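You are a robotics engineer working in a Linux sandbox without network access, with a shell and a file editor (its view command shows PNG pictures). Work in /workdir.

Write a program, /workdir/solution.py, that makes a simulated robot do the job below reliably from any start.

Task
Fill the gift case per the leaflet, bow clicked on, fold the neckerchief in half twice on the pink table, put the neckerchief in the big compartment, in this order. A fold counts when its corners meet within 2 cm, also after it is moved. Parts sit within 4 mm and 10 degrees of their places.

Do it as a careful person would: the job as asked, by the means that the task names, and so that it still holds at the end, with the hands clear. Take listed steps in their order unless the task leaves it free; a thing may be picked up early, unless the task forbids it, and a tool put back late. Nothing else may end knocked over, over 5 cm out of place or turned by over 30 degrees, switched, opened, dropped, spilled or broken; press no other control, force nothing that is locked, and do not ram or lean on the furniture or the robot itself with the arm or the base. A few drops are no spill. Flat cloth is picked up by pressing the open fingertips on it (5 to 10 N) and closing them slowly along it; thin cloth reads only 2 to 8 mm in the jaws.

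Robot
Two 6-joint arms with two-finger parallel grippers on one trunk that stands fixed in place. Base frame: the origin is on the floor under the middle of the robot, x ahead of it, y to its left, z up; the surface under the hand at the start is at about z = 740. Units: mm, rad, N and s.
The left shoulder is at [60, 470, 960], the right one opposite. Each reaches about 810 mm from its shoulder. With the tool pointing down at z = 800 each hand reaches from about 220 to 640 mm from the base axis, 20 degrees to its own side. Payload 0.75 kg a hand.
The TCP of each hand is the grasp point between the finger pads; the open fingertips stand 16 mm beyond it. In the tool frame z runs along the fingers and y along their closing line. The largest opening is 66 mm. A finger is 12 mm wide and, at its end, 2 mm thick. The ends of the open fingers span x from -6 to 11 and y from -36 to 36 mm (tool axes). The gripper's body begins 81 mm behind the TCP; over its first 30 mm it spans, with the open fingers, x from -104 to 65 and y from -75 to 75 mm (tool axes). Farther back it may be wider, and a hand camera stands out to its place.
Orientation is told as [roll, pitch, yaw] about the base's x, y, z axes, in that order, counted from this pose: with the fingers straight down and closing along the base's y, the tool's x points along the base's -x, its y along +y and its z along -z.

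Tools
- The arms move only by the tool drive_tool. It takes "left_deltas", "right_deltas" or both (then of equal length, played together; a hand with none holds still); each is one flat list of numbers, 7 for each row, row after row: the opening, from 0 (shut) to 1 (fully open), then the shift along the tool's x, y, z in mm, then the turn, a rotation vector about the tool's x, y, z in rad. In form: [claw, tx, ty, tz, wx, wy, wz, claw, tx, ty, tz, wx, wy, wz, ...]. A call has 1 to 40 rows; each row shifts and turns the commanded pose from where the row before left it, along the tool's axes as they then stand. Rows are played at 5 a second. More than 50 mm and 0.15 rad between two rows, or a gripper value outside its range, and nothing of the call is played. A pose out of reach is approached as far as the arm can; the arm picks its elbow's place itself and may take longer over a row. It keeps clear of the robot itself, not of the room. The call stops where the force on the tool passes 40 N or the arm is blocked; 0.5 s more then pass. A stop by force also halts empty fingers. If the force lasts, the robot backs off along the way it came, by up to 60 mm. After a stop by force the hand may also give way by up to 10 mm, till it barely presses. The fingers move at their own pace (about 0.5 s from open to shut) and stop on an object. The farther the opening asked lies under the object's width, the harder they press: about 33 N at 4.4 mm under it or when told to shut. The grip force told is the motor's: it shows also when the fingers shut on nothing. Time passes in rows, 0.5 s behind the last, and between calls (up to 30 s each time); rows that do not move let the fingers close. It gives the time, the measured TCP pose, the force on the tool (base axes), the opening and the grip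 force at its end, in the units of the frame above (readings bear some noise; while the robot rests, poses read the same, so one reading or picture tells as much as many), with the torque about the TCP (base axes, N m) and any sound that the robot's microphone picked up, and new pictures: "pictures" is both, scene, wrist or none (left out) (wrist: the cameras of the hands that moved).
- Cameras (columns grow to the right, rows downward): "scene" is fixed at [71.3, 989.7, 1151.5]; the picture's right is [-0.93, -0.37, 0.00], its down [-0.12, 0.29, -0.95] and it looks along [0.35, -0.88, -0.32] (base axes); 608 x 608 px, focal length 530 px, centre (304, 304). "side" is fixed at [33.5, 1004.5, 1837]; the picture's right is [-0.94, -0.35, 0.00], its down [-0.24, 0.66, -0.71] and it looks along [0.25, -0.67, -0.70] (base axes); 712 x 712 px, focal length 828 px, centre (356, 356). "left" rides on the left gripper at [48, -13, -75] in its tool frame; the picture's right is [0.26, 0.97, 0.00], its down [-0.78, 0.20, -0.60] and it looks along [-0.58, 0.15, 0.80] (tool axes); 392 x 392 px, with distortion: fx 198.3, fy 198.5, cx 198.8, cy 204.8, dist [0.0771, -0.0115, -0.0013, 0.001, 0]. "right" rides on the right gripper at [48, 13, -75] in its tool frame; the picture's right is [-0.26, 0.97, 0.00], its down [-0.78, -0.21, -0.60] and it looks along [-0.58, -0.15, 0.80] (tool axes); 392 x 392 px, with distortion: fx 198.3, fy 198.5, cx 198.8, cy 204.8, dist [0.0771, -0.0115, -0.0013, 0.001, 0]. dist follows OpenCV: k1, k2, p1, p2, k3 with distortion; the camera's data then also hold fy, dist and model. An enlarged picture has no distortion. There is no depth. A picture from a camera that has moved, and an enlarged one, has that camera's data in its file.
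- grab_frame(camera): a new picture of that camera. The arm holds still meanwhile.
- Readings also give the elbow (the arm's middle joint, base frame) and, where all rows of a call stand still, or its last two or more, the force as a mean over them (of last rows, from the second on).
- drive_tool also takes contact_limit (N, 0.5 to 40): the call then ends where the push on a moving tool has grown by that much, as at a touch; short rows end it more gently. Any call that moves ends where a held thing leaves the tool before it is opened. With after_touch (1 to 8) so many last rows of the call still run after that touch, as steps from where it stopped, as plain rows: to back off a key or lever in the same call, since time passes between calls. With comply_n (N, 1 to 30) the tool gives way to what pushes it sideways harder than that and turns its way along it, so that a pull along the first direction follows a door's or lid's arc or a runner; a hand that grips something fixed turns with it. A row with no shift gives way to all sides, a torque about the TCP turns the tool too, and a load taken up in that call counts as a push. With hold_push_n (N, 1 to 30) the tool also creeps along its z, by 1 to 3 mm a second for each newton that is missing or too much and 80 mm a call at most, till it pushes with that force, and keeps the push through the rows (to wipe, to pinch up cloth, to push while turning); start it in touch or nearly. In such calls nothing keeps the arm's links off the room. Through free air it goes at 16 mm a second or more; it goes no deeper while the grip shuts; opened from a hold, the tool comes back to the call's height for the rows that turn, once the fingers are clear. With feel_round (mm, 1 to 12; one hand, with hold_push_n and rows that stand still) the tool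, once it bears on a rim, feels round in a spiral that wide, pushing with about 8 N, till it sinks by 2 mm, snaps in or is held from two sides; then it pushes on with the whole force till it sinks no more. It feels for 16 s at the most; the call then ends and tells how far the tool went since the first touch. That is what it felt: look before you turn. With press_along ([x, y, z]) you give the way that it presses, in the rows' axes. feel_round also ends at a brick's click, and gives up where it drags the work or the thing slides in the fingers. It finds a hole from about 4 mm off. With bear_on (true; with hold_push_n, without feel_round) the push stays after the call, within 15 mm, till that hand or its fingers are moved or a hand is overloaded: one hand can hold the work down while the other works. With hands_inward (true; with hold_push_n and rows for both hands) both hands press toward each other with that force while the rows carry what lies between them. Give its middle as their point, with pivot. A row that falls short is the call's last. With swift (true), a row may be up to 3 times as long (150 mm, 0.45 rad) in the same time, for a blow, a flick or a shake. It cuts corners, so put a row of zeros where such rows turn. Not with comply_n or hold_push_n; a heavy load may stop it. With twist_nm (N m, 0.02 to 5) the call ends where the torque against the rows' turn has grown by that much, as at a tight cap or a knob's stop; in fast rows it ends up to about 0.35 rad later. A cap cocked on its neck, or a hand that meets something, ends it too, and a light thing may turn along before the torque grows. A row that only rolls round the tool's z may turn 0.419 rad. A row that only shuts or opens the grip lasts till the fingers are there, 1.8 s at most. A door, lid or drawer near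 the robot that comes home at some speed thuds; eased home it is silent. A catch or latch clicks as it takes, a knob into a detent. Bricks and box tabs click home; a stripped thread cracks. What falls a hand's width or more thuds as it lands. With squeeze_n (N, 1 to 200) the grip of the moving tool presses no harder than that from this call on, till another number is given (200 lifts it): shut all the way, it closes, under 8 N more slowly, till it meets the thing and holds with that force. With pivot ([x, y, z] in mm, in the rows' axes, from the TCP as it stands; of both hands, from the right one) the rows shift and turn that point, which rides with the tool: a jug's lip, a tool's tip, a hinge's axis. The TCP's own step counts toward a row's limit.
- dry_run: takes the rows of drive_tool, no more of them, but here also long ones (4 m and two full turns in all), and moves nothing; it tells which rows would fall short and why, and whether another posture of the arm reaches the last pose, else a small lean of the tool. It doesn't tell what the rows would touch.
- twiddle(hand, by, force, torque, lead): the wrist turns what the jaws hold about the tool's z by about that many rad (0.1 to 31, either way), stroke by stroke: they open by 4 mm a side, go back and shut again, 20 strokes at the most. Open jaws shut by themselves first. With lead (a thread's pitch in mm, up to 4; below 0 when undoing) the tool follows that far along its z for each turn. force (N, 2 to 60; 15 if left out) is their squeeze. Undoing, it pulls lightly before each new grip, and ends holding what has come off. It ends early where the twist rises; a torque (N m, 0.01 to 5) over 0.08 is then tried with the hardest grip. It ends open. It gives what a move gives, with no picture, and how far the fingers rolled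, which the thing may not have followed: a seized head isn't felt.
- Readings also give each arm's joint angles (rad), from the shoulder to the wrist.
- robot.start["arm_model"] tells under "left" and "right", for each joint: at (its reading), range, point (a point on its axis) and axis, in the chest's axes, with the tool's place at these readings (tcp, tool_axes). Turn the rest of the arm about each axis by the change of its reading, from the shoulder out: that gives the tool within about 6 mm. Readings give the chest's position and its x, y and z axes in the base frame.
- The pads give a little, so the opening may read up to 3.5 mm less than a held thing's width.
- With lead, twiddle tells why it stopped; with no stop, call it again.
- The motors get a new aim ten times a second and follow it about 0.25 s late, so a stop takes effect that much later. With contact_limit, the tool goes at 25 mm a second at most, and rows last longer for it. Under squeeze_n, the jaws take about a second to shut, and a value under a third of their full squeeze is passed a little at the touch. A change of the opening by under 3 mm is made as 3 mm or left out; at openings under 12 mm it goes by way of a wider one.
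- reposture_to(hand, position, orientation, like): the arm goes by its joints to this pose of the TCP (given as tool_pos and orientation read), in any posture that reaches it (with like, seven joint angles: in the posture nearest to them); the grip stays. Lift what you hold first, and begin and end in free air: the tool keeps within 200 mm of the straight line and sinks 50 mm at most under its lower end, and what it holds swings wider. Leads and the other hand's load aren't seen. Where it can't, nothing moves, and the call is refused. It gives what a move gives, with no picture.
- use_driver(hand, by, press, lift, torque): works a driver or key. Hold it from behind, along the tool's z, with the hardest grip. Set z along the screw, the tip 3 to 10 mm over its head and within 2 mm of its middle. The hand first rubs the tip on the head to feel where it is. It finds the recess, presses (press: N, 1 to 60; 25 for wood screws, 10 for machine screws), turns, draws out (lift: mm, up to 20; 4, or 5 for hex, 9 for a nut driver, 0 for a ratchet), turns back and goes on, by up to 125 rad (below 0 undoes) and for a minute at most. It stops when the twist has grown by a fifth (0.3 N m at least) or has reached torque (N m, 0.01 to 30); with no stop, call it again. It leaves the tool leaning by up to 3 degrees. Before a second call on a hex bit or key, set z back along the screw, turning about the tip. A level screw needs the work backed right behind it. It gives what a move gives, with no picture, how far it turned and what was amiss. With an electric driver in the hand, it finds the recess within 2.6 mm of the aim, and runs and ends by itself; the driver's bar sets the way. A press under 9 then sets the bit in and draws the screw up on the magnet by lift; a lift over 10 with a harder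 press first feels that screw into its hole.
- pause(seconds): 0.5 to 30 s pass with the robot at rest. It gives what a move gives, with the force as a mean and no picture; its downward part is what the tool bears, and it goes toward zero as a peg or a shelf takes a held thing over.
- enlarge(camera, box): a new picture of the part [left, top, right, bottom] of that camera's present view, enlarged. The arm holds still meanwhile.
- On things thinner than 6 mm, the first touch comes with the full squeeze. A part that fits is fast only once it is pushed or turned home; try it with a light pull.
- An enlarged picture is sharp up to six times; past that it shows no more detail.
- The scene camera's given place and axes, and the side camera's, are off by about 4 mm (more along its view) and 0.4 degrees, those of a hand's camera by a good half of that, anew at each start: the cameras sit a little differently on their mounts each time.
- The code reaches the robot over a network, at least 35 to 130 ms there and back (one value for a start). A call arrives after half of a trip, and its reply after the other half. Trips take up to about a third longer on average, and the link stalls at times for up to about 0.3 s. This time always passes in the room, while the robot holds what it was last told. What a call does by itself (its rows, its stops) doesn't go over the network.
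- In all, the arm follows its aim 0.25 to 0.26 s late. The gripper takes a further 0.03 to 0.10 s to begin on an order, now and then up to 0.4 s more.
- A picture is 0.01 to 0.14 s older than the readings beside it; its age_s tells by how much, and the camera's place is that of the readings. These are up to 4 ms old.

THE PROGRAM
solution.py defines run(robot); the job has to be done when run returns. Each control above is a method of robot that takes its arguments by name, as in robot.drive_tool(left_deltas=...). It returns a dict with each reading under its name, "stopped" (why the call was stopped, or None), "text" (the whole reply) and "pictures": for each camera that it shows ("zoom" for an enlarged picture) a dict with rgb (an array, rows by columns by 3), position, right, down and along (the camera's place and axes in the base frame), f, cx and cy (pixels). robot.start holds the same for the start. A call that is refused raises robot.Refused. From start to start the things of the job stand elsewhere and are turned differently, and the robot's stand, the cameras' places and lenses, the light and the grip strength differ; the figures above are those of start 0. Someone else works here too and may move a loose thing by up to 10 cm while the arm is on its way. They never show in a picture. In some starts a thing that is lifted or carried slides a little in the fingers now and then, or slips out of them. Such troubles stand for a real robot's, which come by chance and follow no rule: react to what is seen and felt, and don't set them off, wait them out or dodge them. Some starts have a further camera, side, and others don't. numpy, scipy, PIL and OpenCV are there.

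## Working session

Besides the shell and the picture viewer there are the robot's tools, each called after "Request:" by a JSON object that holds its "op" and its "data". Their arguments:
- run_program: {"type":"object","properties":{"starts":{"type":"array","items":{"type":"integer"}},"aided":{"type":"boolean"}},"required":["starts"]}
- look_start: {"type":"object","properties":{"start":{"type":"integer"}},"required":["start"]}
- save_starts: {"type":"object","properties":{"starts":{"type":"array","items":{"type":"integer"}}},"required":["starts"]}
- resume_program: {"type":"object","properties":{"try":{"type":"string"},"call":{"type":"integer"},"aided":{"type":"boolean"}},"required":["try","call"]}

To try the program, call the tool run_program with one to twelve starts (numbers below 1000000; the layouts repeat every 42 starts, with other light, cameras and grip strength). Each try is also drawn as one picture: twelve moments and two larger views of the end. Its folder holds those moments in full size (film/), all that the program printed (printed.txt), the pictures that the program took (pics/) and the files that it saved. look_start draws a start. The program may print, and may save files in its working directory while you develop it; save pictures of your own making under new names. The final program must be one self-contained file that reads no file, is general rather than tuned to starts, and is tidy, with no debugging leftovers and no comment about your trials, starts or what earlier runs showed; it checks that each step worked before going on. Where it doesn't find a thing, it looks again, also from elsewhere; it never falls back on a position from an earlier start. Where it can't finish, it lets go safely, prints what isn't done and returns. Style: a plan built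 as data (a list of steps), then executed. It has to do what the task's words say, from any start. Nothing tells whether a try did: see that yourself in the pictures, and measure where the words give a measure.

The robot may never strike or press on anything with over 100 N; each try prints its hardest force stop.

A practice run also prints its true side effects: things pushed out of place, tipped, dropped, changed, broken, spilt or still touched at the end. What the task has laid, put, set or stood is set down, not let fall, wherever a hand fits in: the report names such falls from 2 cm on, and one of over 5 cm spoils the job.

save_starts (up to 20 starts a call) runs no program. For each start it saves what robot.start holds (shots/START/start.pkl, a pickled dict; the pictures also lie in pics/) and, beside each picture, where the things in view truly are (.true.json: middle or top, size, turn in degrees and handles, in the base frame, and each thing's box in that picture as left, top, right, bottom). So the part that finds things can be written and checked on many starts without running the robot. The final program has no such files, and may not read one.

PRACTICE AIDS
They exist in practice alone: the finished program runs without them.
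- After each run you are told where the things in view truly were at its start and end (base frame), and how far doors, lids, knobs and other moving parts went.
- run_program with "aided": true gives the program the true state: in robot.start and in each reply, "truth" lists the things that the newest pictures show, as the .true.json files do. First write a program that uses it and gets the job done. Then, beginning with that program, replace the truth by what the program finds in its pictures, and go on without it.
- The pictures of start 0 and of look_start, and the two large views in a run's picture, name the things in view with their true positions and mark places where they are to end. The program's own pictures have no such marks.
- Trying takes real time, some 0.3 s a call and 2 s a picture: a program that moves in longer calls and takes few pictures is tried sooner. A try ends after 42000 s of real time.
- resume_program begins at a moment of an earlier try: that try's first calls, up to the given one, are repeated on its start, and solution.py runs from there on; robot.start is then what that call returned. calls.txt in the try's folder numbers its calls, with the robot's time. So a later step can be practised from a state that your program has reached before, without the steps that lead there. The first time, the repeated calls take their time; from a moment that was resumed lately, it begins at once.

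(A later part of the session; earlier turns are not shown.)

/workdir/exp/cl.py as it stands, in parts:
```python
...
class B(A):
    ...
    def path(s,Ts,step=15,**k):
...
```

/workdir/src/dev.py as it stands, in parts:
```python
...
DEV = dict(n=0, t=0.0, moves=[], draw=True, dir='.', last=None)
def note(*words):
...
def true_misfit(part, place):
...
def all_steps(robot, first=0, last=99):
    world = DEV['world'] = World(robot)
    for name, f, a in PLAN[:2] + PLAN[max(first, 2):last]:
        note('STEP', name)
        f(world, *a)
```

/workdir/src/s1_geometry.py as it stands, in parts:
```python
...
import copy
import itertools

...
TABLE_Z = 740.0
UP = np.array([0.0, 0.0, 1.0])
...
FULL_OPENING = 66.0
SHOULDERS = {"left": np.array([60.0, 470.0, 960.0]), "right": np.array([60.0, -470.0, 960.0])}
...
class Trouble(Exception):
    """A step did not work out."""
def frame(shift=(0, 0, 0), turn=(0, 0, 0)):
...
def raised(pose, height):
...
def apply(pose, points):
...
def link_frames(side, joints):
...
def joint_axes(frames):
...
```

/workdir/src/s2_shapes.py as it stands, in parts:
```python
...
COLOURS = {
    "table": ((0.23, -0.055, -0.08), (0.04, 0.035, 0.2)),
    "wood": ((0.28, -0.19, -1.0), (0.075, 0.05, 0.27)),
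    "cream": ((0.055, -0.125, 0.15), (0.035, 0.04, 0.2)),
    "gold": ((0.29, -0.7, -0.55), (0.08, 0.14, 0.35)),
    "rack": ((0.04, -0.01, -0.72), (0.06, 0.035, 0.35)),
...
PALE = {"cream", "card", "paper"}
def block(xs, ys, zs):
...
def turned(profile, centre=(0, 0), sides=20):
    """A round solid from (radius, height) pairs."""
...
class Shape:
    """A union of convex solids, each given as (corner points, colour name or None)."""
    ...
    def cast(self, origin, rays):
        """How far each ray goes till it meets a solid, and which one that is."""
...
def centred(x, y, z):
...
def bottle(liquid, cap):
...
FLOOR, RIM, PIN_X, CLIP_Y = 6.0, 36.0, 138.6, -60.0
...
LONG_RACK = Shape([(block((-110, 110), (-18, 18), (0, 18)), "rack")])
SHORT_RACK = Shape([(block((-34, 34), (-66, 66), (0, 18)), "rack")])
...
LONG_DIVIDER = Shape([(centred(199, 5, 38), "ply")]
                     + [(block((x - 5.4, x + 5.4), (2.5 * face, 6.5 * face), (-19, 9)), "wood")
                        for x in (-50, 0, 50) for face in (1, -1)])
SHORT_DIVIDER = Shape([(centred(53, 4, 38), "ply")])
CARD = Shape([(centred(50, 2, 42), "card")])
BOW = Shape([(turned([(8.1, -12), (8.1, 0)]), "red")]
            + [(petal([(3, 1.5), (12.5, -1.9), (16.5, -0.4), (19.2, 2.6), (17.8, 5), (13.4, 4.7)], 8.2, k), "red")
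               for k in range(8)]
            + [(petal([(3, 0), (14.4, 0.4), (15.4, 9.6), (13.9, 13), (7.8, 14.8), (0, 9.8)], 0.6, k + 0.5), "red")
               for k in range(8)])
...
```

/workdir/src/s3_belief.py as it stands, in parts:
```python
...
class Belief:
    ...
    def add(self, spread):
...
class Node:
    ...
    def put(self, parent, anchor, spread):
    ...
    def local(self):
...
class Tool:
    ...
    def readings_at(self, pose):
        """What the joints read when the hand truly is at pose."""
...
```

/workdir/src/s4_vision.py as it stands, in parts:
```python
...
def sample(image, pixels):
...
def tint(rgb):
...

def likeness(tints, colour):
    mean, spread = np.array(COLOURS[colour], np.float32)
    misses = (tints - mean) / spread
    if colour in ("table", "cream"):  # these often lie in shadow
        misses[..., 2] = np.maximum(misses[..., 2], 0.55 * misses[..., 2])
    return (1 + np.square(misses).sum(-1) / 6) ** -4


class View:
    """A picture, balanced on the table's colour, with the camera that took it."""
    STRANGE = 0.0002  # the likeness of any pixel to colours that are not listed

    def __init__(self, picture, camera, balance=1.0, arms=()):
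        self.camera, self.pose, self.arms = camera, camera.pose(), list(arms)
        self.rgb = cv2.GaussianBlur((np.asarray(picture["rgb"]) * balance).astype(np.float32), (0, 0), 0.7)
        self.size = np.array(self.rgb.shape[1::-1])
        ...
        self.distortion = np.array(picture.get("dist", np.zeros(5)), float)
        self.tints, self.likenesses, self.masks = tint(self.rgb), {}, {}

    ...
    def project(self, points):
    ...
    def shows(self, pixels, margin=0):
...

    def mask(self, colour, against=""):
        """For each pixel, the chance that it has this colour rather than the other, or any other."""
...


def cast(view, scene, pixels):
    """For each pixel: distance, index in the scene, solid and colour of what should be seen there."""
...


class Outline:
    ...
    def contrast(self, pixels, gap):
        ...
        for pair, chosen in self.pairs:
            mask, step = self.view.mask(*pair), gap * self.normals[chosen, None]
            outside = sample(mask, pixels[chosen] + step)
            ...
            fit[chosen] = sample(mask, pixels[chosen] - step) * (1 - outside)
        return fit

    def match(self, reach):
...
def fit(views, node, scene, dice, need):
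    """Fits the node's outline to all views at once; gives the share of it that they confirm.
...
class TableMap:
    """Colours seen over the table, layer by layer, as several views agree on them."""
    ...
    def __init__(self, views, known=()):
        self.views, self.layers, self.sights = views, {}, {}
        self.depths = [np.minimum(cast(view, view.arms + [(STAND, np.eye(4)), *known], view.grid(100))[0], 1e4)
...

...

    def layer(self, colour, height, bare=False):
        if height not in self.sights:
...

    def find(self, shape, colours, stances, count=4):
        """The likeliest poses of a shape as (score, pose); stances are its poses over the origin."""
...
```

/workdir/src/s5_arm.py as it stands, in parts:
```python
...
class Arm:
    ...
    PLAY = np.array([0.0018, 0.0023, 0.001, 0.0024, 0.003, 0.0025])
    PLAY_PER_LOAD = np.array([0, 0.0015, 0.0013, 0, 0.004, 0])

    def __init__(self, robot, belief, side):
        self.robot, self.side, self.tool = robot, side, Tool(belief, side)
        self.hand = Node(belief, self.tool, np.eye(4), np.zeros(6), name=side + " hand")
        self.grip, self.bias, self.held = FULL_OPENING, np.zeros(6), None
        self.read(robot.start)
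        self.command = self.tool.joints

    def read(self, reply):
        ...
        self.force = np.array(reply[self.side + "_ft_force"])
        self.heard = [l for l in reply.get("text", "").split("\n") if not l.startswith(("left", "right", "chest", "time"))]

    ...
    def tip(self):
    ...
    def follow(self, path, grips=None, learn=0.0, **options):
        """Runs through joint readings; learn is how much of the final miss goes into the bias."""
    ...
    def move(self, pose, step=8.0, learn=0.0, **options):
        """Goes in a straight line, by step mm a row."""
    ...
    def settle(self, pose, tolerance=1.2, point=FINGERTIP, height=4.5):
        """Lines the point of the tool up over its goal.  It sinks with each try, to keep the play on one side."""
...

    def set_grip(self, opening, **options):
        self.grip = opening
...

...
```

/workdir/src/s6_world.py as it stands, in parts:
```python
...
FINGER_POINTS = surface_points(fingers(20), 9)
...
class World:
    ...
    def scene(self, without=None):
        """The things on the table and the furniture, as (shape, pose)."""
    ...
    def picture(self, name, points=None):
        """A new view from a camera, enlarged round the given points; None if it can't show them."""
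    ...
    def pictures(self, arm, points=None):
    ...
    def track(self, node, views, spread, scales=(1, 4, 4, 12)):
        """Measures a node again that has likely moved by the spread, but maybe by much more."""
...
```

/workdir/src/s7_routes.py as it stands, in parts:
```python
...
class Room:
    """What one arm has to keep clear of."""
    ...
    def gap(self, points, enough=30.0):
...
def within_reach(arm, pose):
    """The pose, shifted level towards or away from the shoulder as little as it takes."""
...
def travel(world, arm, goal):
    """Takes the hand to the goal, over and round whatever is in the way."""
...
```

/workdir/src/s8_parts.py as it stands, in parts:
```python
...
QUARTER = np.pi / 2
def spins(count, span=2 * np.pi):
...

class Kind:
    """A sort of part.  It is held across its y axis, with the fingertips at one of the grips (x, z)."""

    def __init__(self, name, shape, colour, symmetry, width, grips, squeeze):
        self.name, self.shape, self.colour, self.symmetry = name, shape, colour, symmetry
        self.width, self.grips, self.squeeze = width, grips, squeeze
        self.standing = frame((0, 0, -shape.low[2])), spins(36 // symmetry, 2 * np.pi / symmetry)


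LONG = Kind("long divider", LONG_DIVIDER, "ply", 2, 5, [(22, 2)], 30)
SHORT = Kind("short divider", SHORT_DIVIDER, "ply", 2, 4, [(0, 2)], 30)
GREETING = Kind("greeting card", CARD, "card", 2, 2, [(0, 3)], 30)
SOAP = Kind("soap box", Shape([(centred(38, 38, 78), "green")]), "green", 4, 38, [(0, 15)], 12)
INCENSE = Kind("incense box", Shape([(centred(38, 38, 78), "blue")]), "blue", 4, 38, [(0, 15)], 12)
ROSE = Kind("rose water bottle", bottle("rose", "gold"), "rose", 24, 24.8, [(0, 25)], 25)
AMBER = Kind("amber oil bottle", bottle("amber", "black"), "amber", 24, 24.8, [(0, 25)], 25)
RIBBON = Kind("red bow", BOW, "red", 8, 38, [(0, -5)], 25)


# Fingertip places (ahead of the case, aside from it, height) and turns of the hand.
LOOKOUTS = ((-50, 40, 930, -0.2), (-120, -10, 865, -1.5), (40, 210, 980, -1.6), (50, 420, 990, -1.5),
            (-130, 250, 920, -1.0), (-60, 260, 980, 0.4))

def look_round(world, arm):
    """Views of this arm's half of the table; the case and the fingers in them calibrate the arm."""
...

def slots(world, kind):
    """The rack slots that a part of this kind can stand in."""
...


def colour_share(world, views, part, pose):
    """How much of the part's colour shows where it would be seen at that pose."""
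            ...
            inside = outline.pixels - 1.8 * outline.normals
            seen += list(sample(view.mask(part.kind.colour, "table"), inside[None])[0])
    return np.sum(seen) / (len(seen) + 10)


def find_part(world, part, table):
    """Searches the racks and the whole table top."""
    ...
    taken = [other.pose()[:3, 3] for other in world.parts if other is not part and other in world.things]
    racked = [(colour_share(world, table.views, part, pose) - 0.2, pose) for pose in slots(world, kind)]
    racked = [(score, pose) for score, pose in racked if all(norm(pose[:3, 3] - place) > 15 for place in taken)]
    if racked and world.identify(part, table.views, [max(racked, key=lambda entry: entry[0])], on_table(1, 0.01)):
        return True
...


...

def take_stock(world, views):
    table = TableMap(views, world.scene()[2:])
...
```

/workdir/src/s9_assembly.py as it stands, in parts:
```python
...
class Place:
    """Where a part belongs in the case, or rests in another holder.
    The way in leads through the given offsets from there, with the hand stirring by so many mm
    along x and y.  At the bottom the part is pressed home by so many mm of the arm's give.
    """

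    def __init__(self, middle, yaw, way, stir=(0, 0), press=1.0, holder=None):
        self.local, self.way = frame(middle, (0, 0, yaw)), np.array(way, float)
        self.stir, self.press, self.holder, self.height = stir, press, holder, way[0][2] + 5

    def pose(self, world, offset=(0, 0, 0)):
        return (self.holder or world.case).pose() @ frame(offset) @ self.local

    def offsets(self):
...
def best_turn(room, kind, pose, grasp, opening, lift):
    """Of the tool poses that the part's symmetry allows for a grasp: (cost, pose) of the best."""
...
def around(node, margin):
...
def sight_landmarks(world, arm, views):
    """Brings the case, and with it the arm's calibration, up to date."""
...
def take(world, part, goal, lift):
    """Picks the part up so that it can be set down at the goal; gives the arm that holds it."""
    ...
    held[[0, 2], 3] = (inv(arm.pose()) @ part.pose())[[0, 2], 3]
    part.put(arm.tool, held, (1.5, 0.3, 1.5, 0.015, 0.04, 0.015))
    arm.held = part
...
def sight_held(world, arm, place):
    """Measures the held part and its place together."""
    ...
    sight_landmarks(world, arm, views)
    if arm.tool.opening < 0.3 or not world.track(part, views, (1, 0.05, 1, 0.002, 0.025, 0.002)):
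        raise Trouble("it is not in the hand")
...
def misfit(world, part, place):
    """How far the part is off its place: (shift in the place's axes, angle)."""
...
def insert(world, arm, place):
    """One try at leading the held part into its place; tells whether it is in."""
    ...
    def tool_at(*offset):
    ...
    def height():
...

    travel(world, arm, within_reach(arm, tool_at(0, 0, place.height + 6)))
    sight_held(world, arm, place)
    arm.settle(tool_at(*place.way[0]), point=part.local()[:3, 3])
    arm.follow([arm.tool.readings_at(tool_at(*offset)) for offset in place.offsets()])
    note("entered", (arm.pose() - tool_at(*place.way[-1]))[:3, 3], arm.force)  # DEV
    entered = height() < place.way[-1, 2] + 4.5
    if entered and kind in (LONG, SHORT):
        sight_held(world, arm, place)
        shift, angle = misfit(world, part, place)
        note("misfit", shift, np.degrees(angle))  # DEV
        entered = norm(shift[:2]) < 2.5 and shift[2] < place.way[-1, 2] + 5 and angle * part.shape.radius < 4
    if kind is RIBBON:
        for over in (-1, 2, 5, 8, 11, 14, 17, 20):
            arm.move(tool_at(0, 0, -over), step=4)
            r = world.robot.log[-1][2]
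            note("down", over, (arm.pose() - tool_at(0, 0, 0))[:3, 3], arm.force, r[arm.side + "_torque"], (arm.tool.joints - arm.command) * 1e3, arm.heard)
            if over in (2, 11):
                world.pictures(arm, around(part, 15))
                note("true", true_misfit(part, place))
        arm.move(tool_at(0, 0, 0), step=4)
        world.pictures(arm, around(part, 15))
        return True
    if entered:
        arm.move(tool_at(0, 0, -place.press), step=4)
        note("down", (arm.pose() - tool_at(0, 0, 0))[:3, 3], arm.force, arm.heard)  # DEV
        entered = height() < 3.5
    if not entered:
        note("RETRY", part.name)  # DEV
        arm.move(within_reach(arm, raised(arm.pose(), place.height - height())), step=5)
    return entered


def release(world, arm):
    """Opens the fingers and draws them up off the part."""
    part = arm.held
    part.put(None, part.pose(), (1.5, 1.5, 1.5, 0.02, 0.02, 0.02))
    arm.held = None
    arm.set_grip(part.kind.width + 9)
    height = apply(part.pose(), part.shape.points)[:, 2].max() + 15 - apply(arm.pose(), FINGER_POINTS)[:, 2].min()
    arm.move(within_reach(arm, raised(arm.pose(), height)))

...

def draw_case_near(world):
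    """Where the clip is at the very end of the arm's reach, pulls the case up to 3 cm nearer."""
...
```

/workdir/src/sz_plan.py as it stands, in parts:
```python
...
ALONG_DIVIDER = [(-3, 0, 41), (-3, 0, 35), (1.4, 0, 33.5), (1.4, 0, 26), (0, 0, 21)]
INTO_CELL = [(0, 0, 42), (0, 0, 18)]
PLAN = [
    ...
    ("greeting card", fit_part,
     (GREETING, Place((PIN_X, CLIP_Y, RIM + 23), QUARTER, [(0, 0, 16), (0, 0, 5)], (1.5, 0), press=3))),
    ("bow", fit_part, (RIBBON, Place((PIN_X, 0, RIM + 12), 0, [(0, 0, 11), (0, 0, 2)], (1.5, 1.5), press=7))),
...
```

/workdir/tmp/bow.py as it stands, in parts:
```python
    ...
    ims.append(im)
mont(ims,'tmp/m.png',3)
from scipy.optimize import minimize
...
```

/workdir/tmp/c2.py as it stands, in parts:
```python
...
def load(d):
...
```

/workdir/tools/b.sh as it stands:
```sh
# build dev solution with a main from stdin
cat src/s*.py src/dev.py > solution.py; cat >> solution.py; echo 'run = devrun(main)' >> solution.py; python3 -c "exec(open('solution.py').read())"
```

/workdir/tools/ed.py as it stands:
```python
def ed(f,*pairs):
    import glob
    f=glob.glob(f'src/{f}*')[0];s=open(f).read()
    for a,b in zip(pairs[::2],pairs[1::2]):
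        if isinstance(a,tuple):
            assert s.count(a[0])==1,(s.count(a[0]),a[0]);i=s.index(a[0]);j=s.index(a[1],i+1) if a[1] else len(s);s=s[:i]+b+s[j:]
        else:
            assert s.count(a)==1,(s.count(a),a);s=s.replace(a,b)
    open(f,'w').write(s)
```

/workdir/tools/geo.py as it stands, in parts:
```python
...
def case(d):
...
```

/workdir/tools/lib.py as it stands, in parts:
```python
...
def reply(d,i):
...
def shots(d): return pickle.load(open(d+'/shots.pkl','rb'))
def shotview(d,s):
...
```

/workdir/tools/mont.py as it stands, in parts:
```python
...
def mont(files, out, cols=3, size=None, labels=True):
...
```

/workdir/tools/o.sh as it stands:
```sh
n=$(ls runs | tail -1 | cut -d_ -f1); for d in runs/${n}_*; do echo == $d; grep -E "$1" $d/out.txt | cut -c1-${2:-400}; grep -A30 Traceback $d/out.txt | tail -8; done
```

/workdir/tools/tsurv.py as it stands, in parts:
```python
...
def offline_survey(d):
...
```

```bash
cd /workdir; python3 - <<'E'
import sys;sys.path.insert(0,'tools')
from ed import ed
ed('s5','''    PLAY_PER_LOAD = np.array([0, 0.0015, 0.0013, 0, 0.004, 0])
''','''    PLAY_PER_LOAD = np.array([0, 0.0015, 0.0013, 0, 0.004, 0])
    GIVE = 0.0028  # rad for each N m
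''','''FULL_OPENING, np.zeros(6), None
''','''FULL_OPENING, np.zeros(6), None, ""
''','self.grip, self.bias, self.held =','self.grip, self.bias, self.held, self.heard =',
('        self.heard = [l for','\n\n    def pose'),'''        self.heard += str(reply.get("heard", ""))''',
'''    def set_grip(''','''    def push(self, force):
        """Pushes on what the hand touches, with the given force."""
        frames = link_frames(self.side, self.tool.joints)
        axes, origins = joint_axes(frames)
        torques = np.cross(axes, frames[-1][:3, 3] - origins) @ force / 1000
        self.follow([self.tool.joints + share * self.GIVE * torques for share in (0.4, 0.7, 1, 1)])

    def set_grip(''')
ed('s8',('class Kind:','\n\n# Fingertip places'),'''class Kind:
    """A sort of part.  It is held across its y axis, with the fingertips at one of the grips (x, z)."""

    def __init__(self, name, shape, colour, symmetry, width, grips, squeeze, rocking=0.002):
        self.name, self.shape, self.colour, self.symmetry = name, shape, colour, symmetry
        self.width, self.grips, self.squeeze = width, grips, squeeze
        self.slip = np.array([1, 0.05 + 5 * rocking, 1, rocking, 0.025 + rocking, rocking])
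        self.standing = frame((0, 0, -shape.low[2])), spins(36 // symmetry, 2 * np.pi / symmetry)
        self.lying = frame((0, 0, -shape.low[1]), (QUARTER, 0, 0)), spins(36)


LONG = Kind("long divider", LONG_DIVIDER, "ply", 2, 5, [(22, 2)], 30)
SHORT = Kind("short divider", SHORT_DIVIDER, "ply", 2, 4, [(0, 2)], 30)
GREETING = Kind("greeting card", CARD, "card", 2, 2, [(0, 3)], 30)
SOAP = Kind("soap box", Shape([(centred(38, 38, 78), "green")]), "green", 4, 38, [(0, 15)], 12)
INCENSE = Kind("incense box", Shape([(centred(38, 38, 78), "blue")]), "blue", 4, 38, [(0, 15)], 12)
ROSE = Kind("rose water bottle", bottle("rose", "gold"), "rose", 24, 24.8, [(0, 25)], 25)
AMBER = Kind("amber oil bottle", bottle("amber", "black"), "amber", 24, 24.8, [(0, 25)], 25)
RIBBON = Kind("red bow", BOW, "red", 8, 38, [(0, -5)], 25, rocking=0.04)
''')
ed('s9','''    along x and y.  At the bottom the part is pressed home by so many mm of the arm's give.
''','''    along x and y.
''','stir=(0, 0), press=1.0, holder=None','stir=(0, 0), clicks=False, holder=None',
'self.stir, self.press, self.holder, self.height = stir, press,','self.stir, self.clicks, self.holder, self.height = stir, clicks,',
'part.put(arm.tool, held, (1.5, 0.3, 1.5, 0.015, 0.04, 0.015))','part.put(arm.tool, held, kind.slip + (0.5, 0.25, 0.5, 0.013, 0.015, 0.013))\n    part.place = None',
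'views, (1, 0.05, 1, 0.002, 0.025, 0.002)):','views, part.kind.slip):',
('    travel(world, arm, within_reach(arm, tool_at(0, 0, place.height + 6)))','def draw_case_near'),'''    travel(world, arm, within_reach(arm, tool_at(0, 0, place.height + 6)))
    sight_held(world, arm, place)
    arm.settle(tool_at(*place.way[0]), point=part.local()[:3, 3])
    arm.heard = ""
    arm.follow([arm.tool.readings_at(tool_at(*offset)) for offset in place.offsets()])
    note("entered", (arm.pose() - tool_at(*place.way[-1]))[:3, 3], arm.force)  # DEV
    entered = height() < place.way[-1, 2] + 4.5
    if entered:
        sight_held(world, arm, place)
        shift, angle = misfit(world, part, place)
        note("misfit", shift, np.degrees(angle))  # DEV
        if any(place.stir):
            entered = norm(shift[:2]) < 3 and shift[2] < place.way[-1, 2] + 5 and angle * part.shape.radius < 4
        else:
            arm.settle(tool_at(0, 0, 3), 1.0, part.local()[:3, 3])
    if entered:
        arm.move(tool_at(0, 0, -1.5), step=4)
        note("down", (arm.pose() - tool_at(0, 0, 0))[:3, 3], arm.force, arm.heard)  # DEV
        entered = height() < 4
    if place.clicks:
        for force in (10, 16, 22, 28, 34):
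            if entered and not arm.heard:
                arm.push(-force * UP)
                note("push", force, height(), arm.force, arm.heard)  # DEV
        entered = bool(arm.heard)
        arm.move(raised(arm.pose(), 0.5))
    if not entered:
        note("RETRY", part.name)  # DEV
        arm.move(within_reach(arm, raised(arm.pose(), place.height - height())), step=5)
    return entered


def withdraw(arm, opening, height):
    """Opens the fingers and draws them straight up, till their tips are at that height."""
    arm.set_grip(min(opening, FULL_OPENING))
    arm.move(within_reach(arm, raised(arm.pose(), max(0, height - apply(arm.pose(), FINGER_POINTS)[:, 2].min()))))


def seat(world, arm, place):
    """Sets the held part into the place, lets go and measures where it has ended."""
    part, spread = arm.held, (1.5, 1.5, 1.5, 0.02, 0.02, 0.02)
    if not any(insert(world, arm, place) for _ in range(5)):
        raise Trouble("it does not go in")
    part.put(None, part.pose(), spread)
    arm.held = None
    withdraw(arm, part.kind.width + 9, around(part, 0)[:, 2].max() + 15)
    views = world.pictures(arm, around(part, 30))
    sight_landmarks(world, arm, views)
    if not place.holder:
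        part.put(world.case, inv(world.case.pose()) @ part.pose(), np.zeros(6))
    seen = world.track(part, views, spread)
    shift, angle = misfit(world, part, place)
    note("SEATED", part.name[:5], seen, shift, np.degrees(angle), "true", true_misfit(part, place))  # DEV
    if not seen:
        world.things.remove(part)
    elif not place.holder and norm(shift) < 3.3 and angle < 0.13:
        part.place = place


def resting_places(world, arm):
    """Free rack slots and spots on the table where the held part could be set down."""
    part, room = arm.held, Room(world, arm, parked=True)
    for rack, pose in free_slots(world, part):
        yield Place(pose[:3, 3], 0, [(0, 0, 16), (0, 0, 5)], (1.5, 1.5), holder=rack)
    ground = world.add("table", None)
    circle = turned([(r, TABLE_Z + 14) for r in np.arange(0, part.shape.high[0] + 60, 15)])
    spots = block(np.arange(290, 560, 20), world.case.pose()[1, 3] + np.arange(-300, 460, 20), [0])
    for spot in sorted(spots, key=lambda spot: abs(norm((spot - SHOULDERS[arm.side])[:2]) - 430)):
        if room.gap(circle + spot) > 10:
            for yaw in spins(8, np.pi):
                yield Place(spot + (TABLE_Z - part.shape.low[2]) * UP, yaw, [(0, 0, 16), (0, 0, 9)], holder=ground)


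def let_go(world):
    """Sets down what the hands hold, and takes them clear."""
    for arm in world.arms.values():
        part = arm.held
        if part and arm.tool.opening < max(0.3, part.kind.width - 6):
            world.things.remove(part)
            part = arm.held = None
        if part:
            room = Room(world, arm)
            for place in resting_places(world, arm):
                if best_turn(room, part.kind, place.pose(world), inv(part.local()), part.kind.width + 8, 30)[0] < 3:
                    seat(world, arm, place)
                    break
        elif arm.tip()[2] < TABLE_Z + 105:
            withdraw(arm, arm.tool.opening + 10, TABLE_Z + 110)


def fit_part(world, kind, place):
    """Fetches a part of that kind and sets it into the place."""
    holder = next((arm for arm in world.arms.values() if arm.held), None)
    parts = [part for part in world.parts if part.kind is kind and not part.place]
    if not any(part in world.things for part in parts):
        search_for_parts(world)
    parts = [part for part in parts if part in world.things]
    if not parts:
        raise Trouble("it is not to be seen")
    part = holder.held if holder else min(parts, key=lambda part: norm(misfit(world, part, place)[0]))
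    seat(world, holder or take(world, part, place.pose(world), place.height), place)
    if not part.place:
        raise Trouble("it does not sit right")


''')
ed('s8',('def slots(','def colour_share'),'''def free_slots(world, part):
    """The rack slots that the part can stand in, as (rack, pose in it)."""
    row = (-54, -18, 18, 54)
    shape, offsets = {LONG: (LONG_RACK, [0]), SHORT: (SHORT_RACK, row), GREETING: (SHORT_RACK, row)}.get(part.kind, (0, ()))
    taken = [other.pose() for other in world.parts if other is not part and other in world.things]
    slots = [(rack, frame((0, y, FLOOR - part.shape.low[2]))) for rack in world.racks if rack.shape is shape for y in offsets]
    return [(rack, pose) for rack, pose in slots if all(norm((rack.pose() @ pose - other)[:3, 3]) > 15 for other in taken)]


''',('    racked = [(colour_share','    if racked and'),'''    racked = [rack.pose() @ pose for rack, pose in free_slots(world, part)]
    racked = [(colour_share(world, table.views, part, pose) - 0.2, pose) for pose in racked]
''','def take_stock','''def search_for_parts(world):
    """Looks round again for the parts that have gone missing."""
    for side in ("left", "right"):
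        missing = [part for part in world.parts if part not in world.things]
        if missing:
            views = look_round(world, world.arms[side]) + [world.picture(name) for name in world.fixed_cameras]
            table = TableMap(views, world.scene()[2:])
            for part in missing:
                find_part(world, part, table)


def take_stock''')
ed('sz',', (1.5, 0), press=3)',', (1.5, 0))','press=7','clicks=True','INTO_CELL = [(0, 0, 42), (0, 0, 18)]','INTO_CELL = [(0, 0, 42), (0, 0, 10)]')
open('src/sz_plan.py','a').write('''TRIES = 6


def carry_out(world, name, action, arguments):
    """Repeats a step till its own checks pass; tells whether they did."""
    for _ in range(TRIES):
        try:
            let_go(world)
            action(world, *arguments)
            return True
        except (Trouble, world.robot.Refused) as trouble:
            print(f"{name}: {trouble}")
            note("TROUBLE", trouble)  # DEV
    return False
''')
ed('dev',"        f(world, *a)\n","        if not carry_out(world, name, f, a):\n            return note('FAILED', name)\n")
E
sh tools/b.sh <<'E'
def main(robot): all_steps(robot)
E
```

```text
(no output)
```

Request:
{"op": "run_program", "data": {"starts": [3,5,7,8,9,11,13,21], "aided": true}}

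```text
start 3: the program ran to its end; ended at 613 s after 367 calls; force stops 0; side effects: none; picture: runs/021_start3/film.png
truly, at the start (base frame, mm): long divider middle [468.0, 384.0, 759.0], turned -105.0 degrees; short divider middle [285.0, 333.0, 765.0], turned -90.0 degrees; short divider middle [285.0, 297.0, 765.0], turned -90.0 degrees; short divider middle [285.0, 261.0, 765.0], turned -90.0 degrees; greeting card middle [285.0, 369.0, 767.0], turned 0.0 degrees; soap box middle [658.0, 245.0, 779.0], turned 167.0 degrees; rose water bottle middle [659.0, 353.0, 785.0], turned -116.0 degrees; amber oil bottle middle [554.0, 239.0, 785.0], turned -101.0 degrees; incense box middle [275.0, 497.0, 779.0], turned 113.0 degrees; red bow middle [359.0, 325.0, 752.0], turned -66.0 degrees; neckerchief middle [482.0, -276.0, 740.0], its own corners [[321.0, -97.0, 740.0], [303.0, -437.0, 740.0], [643.0, -455.0, 740.0], [661.0, -115.0, 740.0]], 100% lying open; pink table top [580.0, -70.0, 740.0], turned -90.0 degrees; big compartment top [447.0, 45.0, 746.0], turned -90.0 degrees; gift case middle [415.0, 45.0, 765.0], turned -90.0 degrees
truly, at the end (base frame, mm): long divider middle [318.0, 66.0, 765.0], turned 89.0 degrees; short divider middle [289.0, 116.0, 765.0], turned -90.0 degrees; short divider middle [289.0, 66.0, 765.0], turned -90.0 degrees; short divider middle [288.0, 16.0, 765.0], turned -90.0 degrees; greeting card middle [535.0, 3.0, 799.0], turned 89.0 degrees; soap box middle [290.0, 141.0, 785.0], turned 90.0 degrees; rose water bottle middle [288.0, 91.0, 791.0], turned 173.0 degrees; amber oil bottle middle [289.0, 41.0, 791.0], turned -145.0 degrees; incense box middle [287.0, -10.0, 785.0], turned 0.0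 degrees; red bow middle [536.0, 63.0, 788.0], turned 0.0 degrees; neckerchief middle [482.0, -276.0, 740.0], its own corners [[321.0, -97.0, 740.0], [303.0, -437.0, 740.0], [643.0, -455.0, 740.0], [661.0, -115.0, 740.0]], 100% lying open; pink table top [580.0, -70.0, 740.0], turned -90.0 degrees; big compartment top [429.0, 64.0, 746.0], turned -91.0 degrees; gift case middle [397.0, 65.0, 765.0], turned -91.0 degrees; gift case leaflet middle [781.0, -74.0, 873.0], turned -79.0 degrees

start 5: the program ran to its end; ended at 642 s after 402 calls; force stops 0; side effects: none; picture: runs/021_start5/film.png
truly, at the start (base frame, mm): long divider middle [415.0, 202.0, 765.0], turned 0.0 degrees; short divider middle [285.0, 333.0, 765.0], turned -90.0 degrees; short divider middle [285.0, 297.0, 765.0], turned -90.0 degrees; short divider middle [285.0, 261.0, 765.0], turned -90.0 degrees; greeting card middle [285.0, 369.0, 767.0], turned 0.0 degrees; soap box middle [672.0, 214.0, 779.0], turned 159.0 degrees; rose water bottle middle [521.0, 252.0, 785.0], turned 88.0 degrees; amber oil bottle middle [565.0, 422.0, 785.0], turned -13.0 degrees; incense box middle [579.0, 353.0, 779.0], turned 22.0 degrees; red bow middle [337.0, 464.0, 752.0], turned 40.0 degrees; neckerchief middle [432.0, -327.0, 740.0], its own corners [[268.0, -151.0, 740.0], [256.0, -491.0, 740.0], [596.0, -503.0, 740.0], [608.0, -163.0, 740.0]], 100% lying open; pink table top [580.0, -70.0, 740.0], turned -90.0 degrees; big compartment top [447.0, 45.0, 746.0], turned -90.0 degrees; gift case middle [415.0, 45.0, 765.0], turned -90.0 degrees
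truly, at the end (base frame, mm): long divider middle [316.0, 65.0, 765.0], turned -90.0 degrees; short divider middle [287.0, 115.0, 765.0], turned -90.0 degrees; short divider middle [286.0, 66.0, 765.0], turned -90.0 degrees; short divider middle [286.0, 16.0, 765.0], turned -90.0 degrees; greeting card middle [533.0, 5.0, 799.0], turned 89.0 degrees; soap box middle [286.0, 142.0, 785.0], turned 180.0 degrees; rose water bottle middle [287.0, 90.0, 791.0], turned 50.0 degrees; amber oil bottle middle [288.0, 40.0, 791.0], turned -87.0 degrees; incense box middle [287.0, -9.0, 785.0], turned -90.0 degrees; red bow middle [533.0, 65.0, 788.0], turned 90.0 degrees; neckerchief middle [432.0, -327.0, 740.0], its own corners [[268.0, -151.0, 740.0], [256.0, -491.0, 740.0], [596.0, -503.0, 740.0], [608.0, -163.0, 740.0]], 100% lying open; pink table top [580.0, -70.0, 740.0], turned -90.0 degrees; big compartment top [426.0, 65.0, 746.0], turned -90.0 degrees; gift case middle [395.0, 65.0, 765.0], turned -90.0 degrees; gift case leaflet middle [714.0, -75.0, 873.0], turned -93.0 degrees

start 7: the simulator could not run this start; take another

start 8: the simulator could not run this start; take another

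start 9: the program ran to its end; ended at 579 s after 355 calls; force stops 0; side effects: none; picture: runs/021_start9/film.png
truly, at the start (base frame, mm): long divider middle [415.0, 202.0, 765.0], turned 0.0 degrees; short divider middle [285.0, 333.0, 765.0], turned -90.0 degrees; short divider middle [285.0, 297.0, 765.0], turned -90.0 degrees; short divider middle [285.0, 261.0, 765.0], turned -90.0 degrees; greeting card middle [285.0, 369.0, 767.0], turned 0.0 degrees; soap box middle [463.0, 302.0, 779.0], turned 13.0 degrees; rose water bottle middle [481.0, 430.0, 785.0], turned -144.0 degrees; amber oil bottle middle [585.0, 247.0, 785.0], turned 162.0 degrees; incense box middle [626.0, 356.0, 779.0], turned -103.0 degrees; red bow middle [371.0, 318.0, 752.0], turned 40.0 degrees; neckerchief middle [457.0, -299.0, 740.0], its own corners [[335.0, -92.0, 740.0], [250.0, -421.0, 740.0], [579.0, -506.0, 740.0], [664.0, -177.0, 743.0]], 100% lying open; pink table top [580.0, -70.0, 740.0], turned -90.0 degrees; big compartment top [447.0, 45.0, 746.0], turned -90.0 degrees; gift case middle [415.0, 45.0, 765.0], turned -90.0 degrees; gift case leaflet middle [721.0, -24.0, 873.0], turned -98.0 degrees
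truly, at the end (base frame, mm): long divider middle [317.0, 67.0, 765.0], turned -90.0 degrees; short divider middle [288.0, 117.0, 765.0], turned -90.0 degrees; short divider middle [287.0, 67.0, 765.0], turned -90.0 degrees; short divider middle [286.0, 17.0, 765.0], turned -90.0 degrees; greeting card middle [533.0, 6.0, 799.0], turned 90.0 degrees; soap box middle [288.0, 143.0, 785.0], turned -90.0 degrees; rose water bottle middle [287.0, 92.0, 791.0], turned 159.0 degrees; amber oil bottle middle [287.0, 41.0, 791.0], turned 101.0 degrees; incense box middle [286.0, -7.0, 785.0], turned -180.0 degrees; red bow middle [534.0, 66.0, 788.0], turned 135.0 degrees; neckerchief middle [457.0, -299.0, 740.0], its own corners [[335.0, -92.0, 740.0], [250.0, -421.0, 740.0], [579.0, -506.0, 740.0], [664.0, -177.0, 743.0]], 100% lying open; big compartment top [427.0, 66.0, 746.0], turned -90.0 degrees; gift case middle [395.0, 66.0, 765.0], turned -90.0 degrees; gift case leaflet middle [721.0, -24.0, 873.0], turned -98.0 degrees

start 11: the simulator could not run this start; take another

start 13: the simulator could not run this start; take another

start 21: the program did not end by itself; ended at 48 s after 30 calls; force stops 0; side effects: none; picture: runs/021_start21/film.png
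truly, at the start (base frame, mm): long divider middle [330.0, 277.0, 759.0], turned 5.0 degrees; short divider middle [285.0, 383.0, 765.0], turned -90.0 degrees; short divider middle [285.0, 347.0, 765.0], turned -90.0 degrees; short divider middle [285.0, 311.0, 765.0], turned -90.0 degrees; greeting card middle [285.0, 419.0, 767.0], turned 0.0 degrees; soap box middle [527.0, 305.0, 779.0], turned -95.0 degrees; rose water bottle middle [595.0, 329.0, 785.0], turned 92.0 degrees; amber oil bottle middle [574.0, 458.0, 785.0], turned -176.0 degrees; incense box middle [556.0, 392.0, 779.0], turned 60.0 degrees; red bow middle [470.0, 395.0, 752.0], turned -157.0 degrees; neckerchief middle [376.0, -246.0, 740.0], its own corners [[205.0, -77.0, 740.0], [207.0, -417.0, 740.0], [547.0, -415.0, 740.0], [545.0, -75.0, 740.0]], 100% lying open; pink table top [580.0, -20.0, 740.0], turned -90.0 degrees; big compartment top [447.0, 95.0, 746.0], turned -90.0 degrees; gift case middle [415.0, 95.0, 765.0], turned -90.0 degrees
truly, at the end (base frame, mm): long divider middle [330.0, 277.0, 759.0], turned 5.0 degrees; short divider middle [285.0, 383.0, 765.0], turned -90.0 degrees; short divider middle [285.0, 347.0, 765.0], turned -90.0 degrees; short divider middle [285.0, 311.0, 765.0], turned -90.0 degrees; greeting card middle [285.0, 419.0, 767.0], turned 0.0 degrees; soap box middle [527.0, 305.0, 779.0], turned -95.0 degrees; rose water bottle middle [595.0, 329.0, 785.0], turned 92.0 degrees; amber oil bottle middle [574.0, 458.0, 785.0], turned -176.0 degrees; incense box middle [556.0, 392.0, 779.0], turned 60.0 degrees; red bow middle [470.0, 395.0, 752.0], turned -157.0 degrees; neckerchief middle [376.0, -246.0, 740.0], its own corners [[205.0, -77.0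, 740.0], [207.0, -417.0, 740.0], [547.0, -415.0, 740.0], [545.0, -75.0, 740.0]], 100% lying open; pink table top [580.0, -20.0, 740.0], turned -90.0 degrees; big compartment top [447.0, 95.0, 746.0], turned -90.0 degrees; gift case middle [415.0, 95.0, 765.0], turned -90.0 degrees
```

```bash
cd /workdir; sh tools/o.sh 'SEATED|RETRY|TROUBLE|STOP|GONE|FAILED|push|real' 84
```

```text
== runs/021_start11
== runs/021_start13
== runs/021_start21
== runs/021_start3
179 SEATED long  True [ 0.1 -0.  -0.2] 0.27 true [0. 0. 0.] yaw 90.0 tilt 0 case [39
231 SEATED short True [ 0.3  0.6 -0.3] 0.62 true [0.2 1.  0. ] yaw -90.0 tilt 0 case
281 SEATED short True [-0.3  0.7 -0.3] 0.40 true [0.2 2.  0. ] yaw -90.0 tilt 0 case
331 SEATED short True [-0.5  0.4 -0.1] 0.65 true [-0.6 -0.9  0. ] yaw -90.0 tilt 0 c
378 SEATED incen True [-0.9 -0.1 -0.2] 0.82 true [-0.4 -1.4  0. ] yaw 0.0 tilt 0 cas
424 SEATED soap  True [ 0.8 -0.2 -0.2] 0.23 true [-0.1 -1.4  0. ] yaw 90.0 tilt 0 ca
472 SEATED amber True [0.5 0.4 0.6] 0.31 true [ 0.7 -0.9  0. ] yaw -145.0 tilt 0 cas
515 SEATED rose  True [-0.8  0.2  0.5] 0.45 true [-1.2 -0.9  0. ] yaw 173.0 tilt 0 c
558 SEATED greet True [-0.9 -0.5  1.5] 0.46 true [0.5 0.4 0. ] yaw 89.0 tilt 0 case 
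607 push 10 0.37 [ 0.3 -1.5 11.7] snap
612 SEATED red b True [ 0.2 -0.3  0.7] 0.51 true [0.4 0.4 0. ] yaw 0.0 tilt 0 case [
real 1706.071061372757 cpu 187.84825959
== runs/021_start5
166 SEATED long  True [-0.3  0.1 -0.3] 0.20 true [0. 1. 0.] yaw -90.0 tilt 0 case [3
215 SEATED short True [-0.2 -0.  -0.1] 0.56 true [-0.8  1.   0. ] yaw -90.0 tilt 0 c
263 SEATED short True [-0.3  0.3 -0. ] 0.80 true [-0.8  1.   0. ] yaw -90.0 tilt 0 c
311 SEATED short True [ 0.7 -0.3 -0.1] 0.62 true [0.2 0.  0. ] yaw -90.0 tilt 0 case
350 TROUBLE it is not in the hand
371 SEATED incen True [ 1.5 -1.1 -0.2] 0.86 true [-393.   -58.8 -740. ] yaw -1.0 til
412 SEATED incen True [ 0.8  0.6 -0.5] 1.24 true [0.2 1.5 0. ] yaw -90.0 tilt 0 case
460 SEATED soap  True [-0.5  0.5 -0.4] 0.28 true [0.2 1.5 0. ] yaw 180.0 tilt 0 case
508 SEATED amber True [ 1.  -0.2  1. ] 0.27 true [1.2 0.  0. ] yaw -87.0 tilt 0 case
547 SEATED rose  True [ 0.5 -0.5  0.8] 0.25 true [0.2 0.  0. ] yaw 50.0 tilt 0 case 
587 SEATED greet True [0.2 0.1 0.7] 0.62 true [-0.6  0.   0. ] yaw 89.0 tilt 0 case 
637 push 10 -0.14 [-6.6  5.7 15.6] snap
641 SEATED red b True [ 0.  -0.4  0.4] 0.56 true [-0.6  0.   0. ] yaw 90.0 tilt 0 ca
real 1759.2382636070251 cpu 204.279097863
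== runs/021_start7
== runs/021_start8
== runs/021_start9
166 SEATED long  True [-0.5  0.   0.2] 0.47 true [0. 0. 0.] yaw -90.0 tilt 0 case [3
214 SEATED short True [-0.9  0.6 -1.6] 3.17 true [0.1 0.1 0. ] yaw -90.0 tilt 0 case
262 SEATED short True [ 0.4 -0.4  0.3] 0.19 true [0.2 1.  0. ] yaw -90.0 tilt 0 case
312 SEATED short True [-0.4 -0.2  0.3] 0.84 true [1.2 1.  0. ] yaw -90.0 tilt 0 case
356 SEATED incen True [-0.   1.5 -0.2] 0.87 true [-0.8  2.5  0. ] yaw -180.0 tilt 0 
402 SEATED soap  True [ 0.3 -0.4 -0.4] 0.22 true [1.2 1.5 0. ] yaw -90.0 tilt 0 case
449 SEATED amber True [ 0.6 -1.2  0.6] 0.36 true [0.2 0.  0. ] yaw 101.0 tilt 0 case
488 SEATED rose  True [0.1 0.5 0.7] 0.79 true [0.2 1.  0. ] yaw 159.0 tilt 0 case [3
526 SEATED greet True [ 0.7  0.2 -0.3] 1.73 true [-0.6  0.   0. ] yaw 90.0 tilt 0 ca
573 push 10 -1.10 [-0.5  1.5  9.2] snap
578 SEATED red b True [ 0.6 -0.6  0. ] 0.53 true [0.4 0.  0. ] yaw 135.0 tilt 0 case
real 1667.047116279602 cpu 183.368258597
```

```bash
cd /workdir; for s in 7 8 11 13 21; do echo == $s; ls runs/021_start$s | head -8 | tr '\n' ' '; tail -3 runs/021_start$s/printed.txt; done 2>&1 | cut -c1-300; dmesg 2>/dev/null | tail -5; free -m; df -h /workdir | tail -1; du -sh runs; cat tools/tsurv.py
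```

```text
== 7
out.txt pics printed.txt solution.py v001_scene.jpg v002_side.jpg v003_right.jpg v004_right.jpg == 8
out.txt pics printed.txt solution.py v001_scene.jpg v002_side.jpg v003_right.jpg v004_right.jpg == 11
out.txt pics printed.txt solution.py v001_scene.jpg v002_side.jpg v003_right.jpg v004_right.jpg == 13
out.txt pics printed.txt solution.py v001_scene.jpg v002_side.jpg v003_right.jpg v004_right.jpg == 21
calls.txt film film.png out.txt pics printed.txt solution.py v001_scene.jpg 
               total        used        free      shared  buff/cache   available
Mem:            3984         357        3047          13         806        3627
Swap:              0           0           0
/dev/vda        252G  3.4G   78G   5% /
1.8G	runs
# survey offline: python3 tools/tsurv.py [-n] rundirs   (-n: without side camera)
exec(open('tools/lib.py').read())
DEV['draw']='-d' in sys.argv;_note=note
def note(*a):
    if a[0]!='candidate' or '-v' in sys.argv: _note(*a)
def goto(w,d,i):
    for n,k,r in loadlog(d)[goto.i:i]:
        for s,a in w.arms.items():
            if s+'_deltas' in k or k.get('hand')==s: a.read(r)
    goto.i=i
def offline_survey(d):
    r=R();r.start=reply(d,0)
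    if '-n' in sys.argv: r.start['pictures'].pop('side',0)
    w=World(r);find_case(w);goto.i=0;V=[];F=[];DEV['truth']=truth(int(d.split('start')[1]))
    for i,(n,k,x) in enumerate(loadlog(d)):
        if F and n!='grab_frame': break
        if n=='grab_frame' and k['camera'] in w.cameras:
            goto(w,d,i);c=k['camera'];v=w.develop(c,reply(d,i)['pictures'][c])
            if c in w.arms: w.track(w.case,[v],np.zeros(6));w.fit([v],w.arms[c].hand);V.append(v.keep())
            else: F.append(v)
    t=time.time();take_stock(w,F+V);print('%.0fs'%(time.time()-t),(w.belief.mean[:12]*([1e3]*6+[1]*3+[1e3]*3)).round());return w
if __name__=='__main__':
  for d in sys.argv[1:]:
    if d[0]!='-': offline_survey(d)
```

```bash
cd /workdir; cat > tmp/mem.py <<'E'
import sys,resource;sys.argv=['x']
exec(open('tools/tsurv.py').read())
print(resource.getrusage(0).ru_maxrss/1e3)
offline_survey('runs/021_start3');print(resource.getrusage(0).ru_maxrss/1e3)
E
python3 tmp/mem.py | cut -c1-200; grep -n -A12 "^34[0-9] gripped" runs/021_start5/out.txt | cut -c1-150; tail -2 runs/021_start{7,8,21}/out.txt | cut -c1-100
```

```text
85.944
0 ERR gift  [ -0.   0. -25.] 0; leaflet @[691. -92. 740.] 11; long ra @[415. 202. 740.] 0; short r @[285. 315. 740.] 0; soap  [1.  1.2 0. ] 0; incen [-0.1  1.5  0. ] -1; rose  [1.2 1.6 0. ] 0; amber [
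14s [ 12.  11.  -8. -36.   3.  -6.   1.   5.   1.  -0.  -5.   0.]
826.376tail: option used in invalid context -- 2
```

```bash
cd /workdir; python3 - <<'E'
import sys;sys.path.insert(0,'tools')
from ed import ed
ed('s4',('def likeness','class View'),'''def likeness(tints, colour):
    mean, spread = np.array(COLOURS[colour], np.float32)
    red, blue, light = ((tints[..., k] - mean[k]) / spread[k] for k in range(3))
    if colour in ("table", "cream"):  # these often lie in shadow
        light = np.maximum(light, 0.55 * light)
    return np.square(np.square(6 / (6 + red * red + blue * blue + light * light)))


''','self.tints, self.likenesses, self.masks = tint(self.rgb), {}, {}','self.tints, self.masks = tint(self.rgb), {}',
('    def mask(self','def cast(view'),'''    @functools.cached_property
    def likeness_to_any(self):
        return sum(likeness(self.tints, colour) for colour in COLOURS)

    def chance(self, pixels, colour, against=""):
        """The chance that these pixels have the colour rather than the other one, or any other."""
        if (colour, against) not in self.masks:
            own = likeness(self.tints, colour)
            if against:
                total = own + likeness(self.tints, against)
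            else:
                total = self.likeness_to_any - sum(likeness(self.tints, name) for name in PALE - {colour} if colour in PALE)
            self.masks[colour, against] = np.uint8(255 * own / (total + self.STRANGE))
        return sample(self.masks[colour, against], pixels) / np.float32(255)


''',('            mask, step = self.view.mask','        return fit\n'),'''            places, step = pixels[chosen], gap * self.normals[chosen, None]
            outside = self.view.chance(places + step, *pair)
            if pair == ("wood", "table"):  # a glint on the rim looks like a strip of the table
                outside = np.maximum(outside, self.view.chance(places + step + self.beyond[chosen, None], *pair))
            fit[chosen] = self.view.chance(places - step, *pair) * (1 - outside)
''','self.views, self.layers, self.sights = views, {}, {}','self.views, self.layers = views, {}',
('    def layer(self','    def find(self'),'''    def layer(self, colour, height):
        if height not in self.layers:
            seen, total, grid = dict.fromkeys(COLOURS, 0), 0.6, self.grid(height)
            for view, depth in zip(self.views, self.depths):
                at, distance = np.float32(view.project(grid)), norm(grid - view.pose[:3, 3], axis=2)
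                free = cv2.erode(depth.reshape(100, 100).astype(np.float32), np.ones((3, 3)))
                sharpness = np.float32(np.minimum(1, 2.5 * view.focal[0] / distance) ** 2)
                weight = view.shows(at) * (sample(free, at / view.size * 100 - 0.5) > distance) * sharpness
                seen, total = {name: seen[name] + view.chance(at, name) * weight for name in seen}, total + weight
            seen["rack"] += seen["ply"]  # it is partly hidden by the dividers that stand in it
            self.layers[height] = {name: seen[name] / total for name in seen}
        return self.layers[height][colour]

''')
ed('s8','list(sample(view.mask(part.kind.colour, "table"), inside[None])[0])','list(view.chance(inside[None], part.kind.colour, "table")[0])')
ed('s1','import itertools','import functools\nimport itertools')
E
python3 tmp/mem.py | cut -c1-200; grep -B12 -A3 "^350 TROUBLE" runs/021_start5/out.txt | cut -c1-150
```

```text
86.42
0 ERR gift  [  0.   0. -25.] 0; leaflet @[691. -92. 740.] 11; long ra @[415. 202. 740.] 0; short r @[285. 315. 740.] 0; soap  [0.9 1.1 0. ] 0; incen [-0.1  1.4  0. ] -1; rose  [1.2 1.5 0. ] 0; amber [
16s [ 10.  12.  -6. -36.   1.  -6.   1.   3.   1.  -1.  -6.   0.]
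392.788
344 candidate incense box [285.2 -21.7 835.1] -0.04 0.60
344 candidate incense box [285.  -21.7 835. ] -0.07 0.59
344 held [-0.7 -0.6  3.2  0.1 -2.8 -0.1]
344 ERR incen [-0.4 -0.5  0.1] 0 MISSING []
348 settle 0 [0.3 0.2 0.4] [ 1.4 -1.5  4.2]
350 entered [-0.3 -2.9  2.2] [ 1.  -1.1  0.6]
350 candidate gift case [395.5  57.9 740. ] -0.00 0.80
350 candidate incense box [287.  -21.7 796.3] -0.00 0.44
350 candidate incense box [287.  -21.  796.4] -0.04 0.40
350 candidate incense box [287.  -21.  796.4] -0.04 0.40
350 candidate incense box [287.4 -21.  796.5] -0.07 0.46
incense box: it is not in the hand
350 TROUBLE it is not in the hand
358 candidate gift case [395.3  57.8 740. ] -0.00 0.87
358 candidate incense box [470.2 338.2 806.5] -0.00 0.72
358 held [-0.5 -0.6  4.   0.3 -1.2 -0.1]
```

```bash
cd /workdir; cat > tools/at.py <<'E'
# python3 tools/at.py rundir time [size]: montage of raw pictures taken at that sim time, with the belief's outline
exec(open('tools/lib.py').read())
d=sys.argv[1];ims=[]
for t in sys.argv[2].split(','):
  S=shots(d);tt=min((s['state']['t'] for s in S),key=lambda x:abs(x-float(t)))
  for i,s in enumerate(S):
    if s['state']['t']==tt:
        w,v=shotview(d,s);im=np.clip(v.rgb[...,::-1],0,255).astype(np.uint8).copy();ims.append(im)
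        cv2.putText(im,'%s %.0f '%(s['camera'],tt)+' '.join('%s%.2f'%(n[:3],x) for _,n,x in s['fits'][-3:]),(3,14),0,.45,(255,255,255),1)
mont(ims,'tmp/m.png',3,int(sys.argv[3]) if len(sys.argv)>3 else 450)
E
python3 - <<'E'
import pickle,os,glob
S=pickle.load(open('/workdir/runs/021_start5/shots.pkl','rb'))
print([(i,s['camera']) for i,s in enumerate(S) if 343<s['state']['t']<351], len(S), len(glob.glob('/workdir/runs/021_start5/v*')))
E
d=runs/021_start5; python3 tools/mont.py tmp/m.png 3 480 $(ls $d/v*.jpg | sed -n 86,91p)
```

```text
[(83, 'scene'), (84, 'side'), (85, 'left'), (86, 'scene'), (87, 'side'), (88, 'left')] 188 190
```

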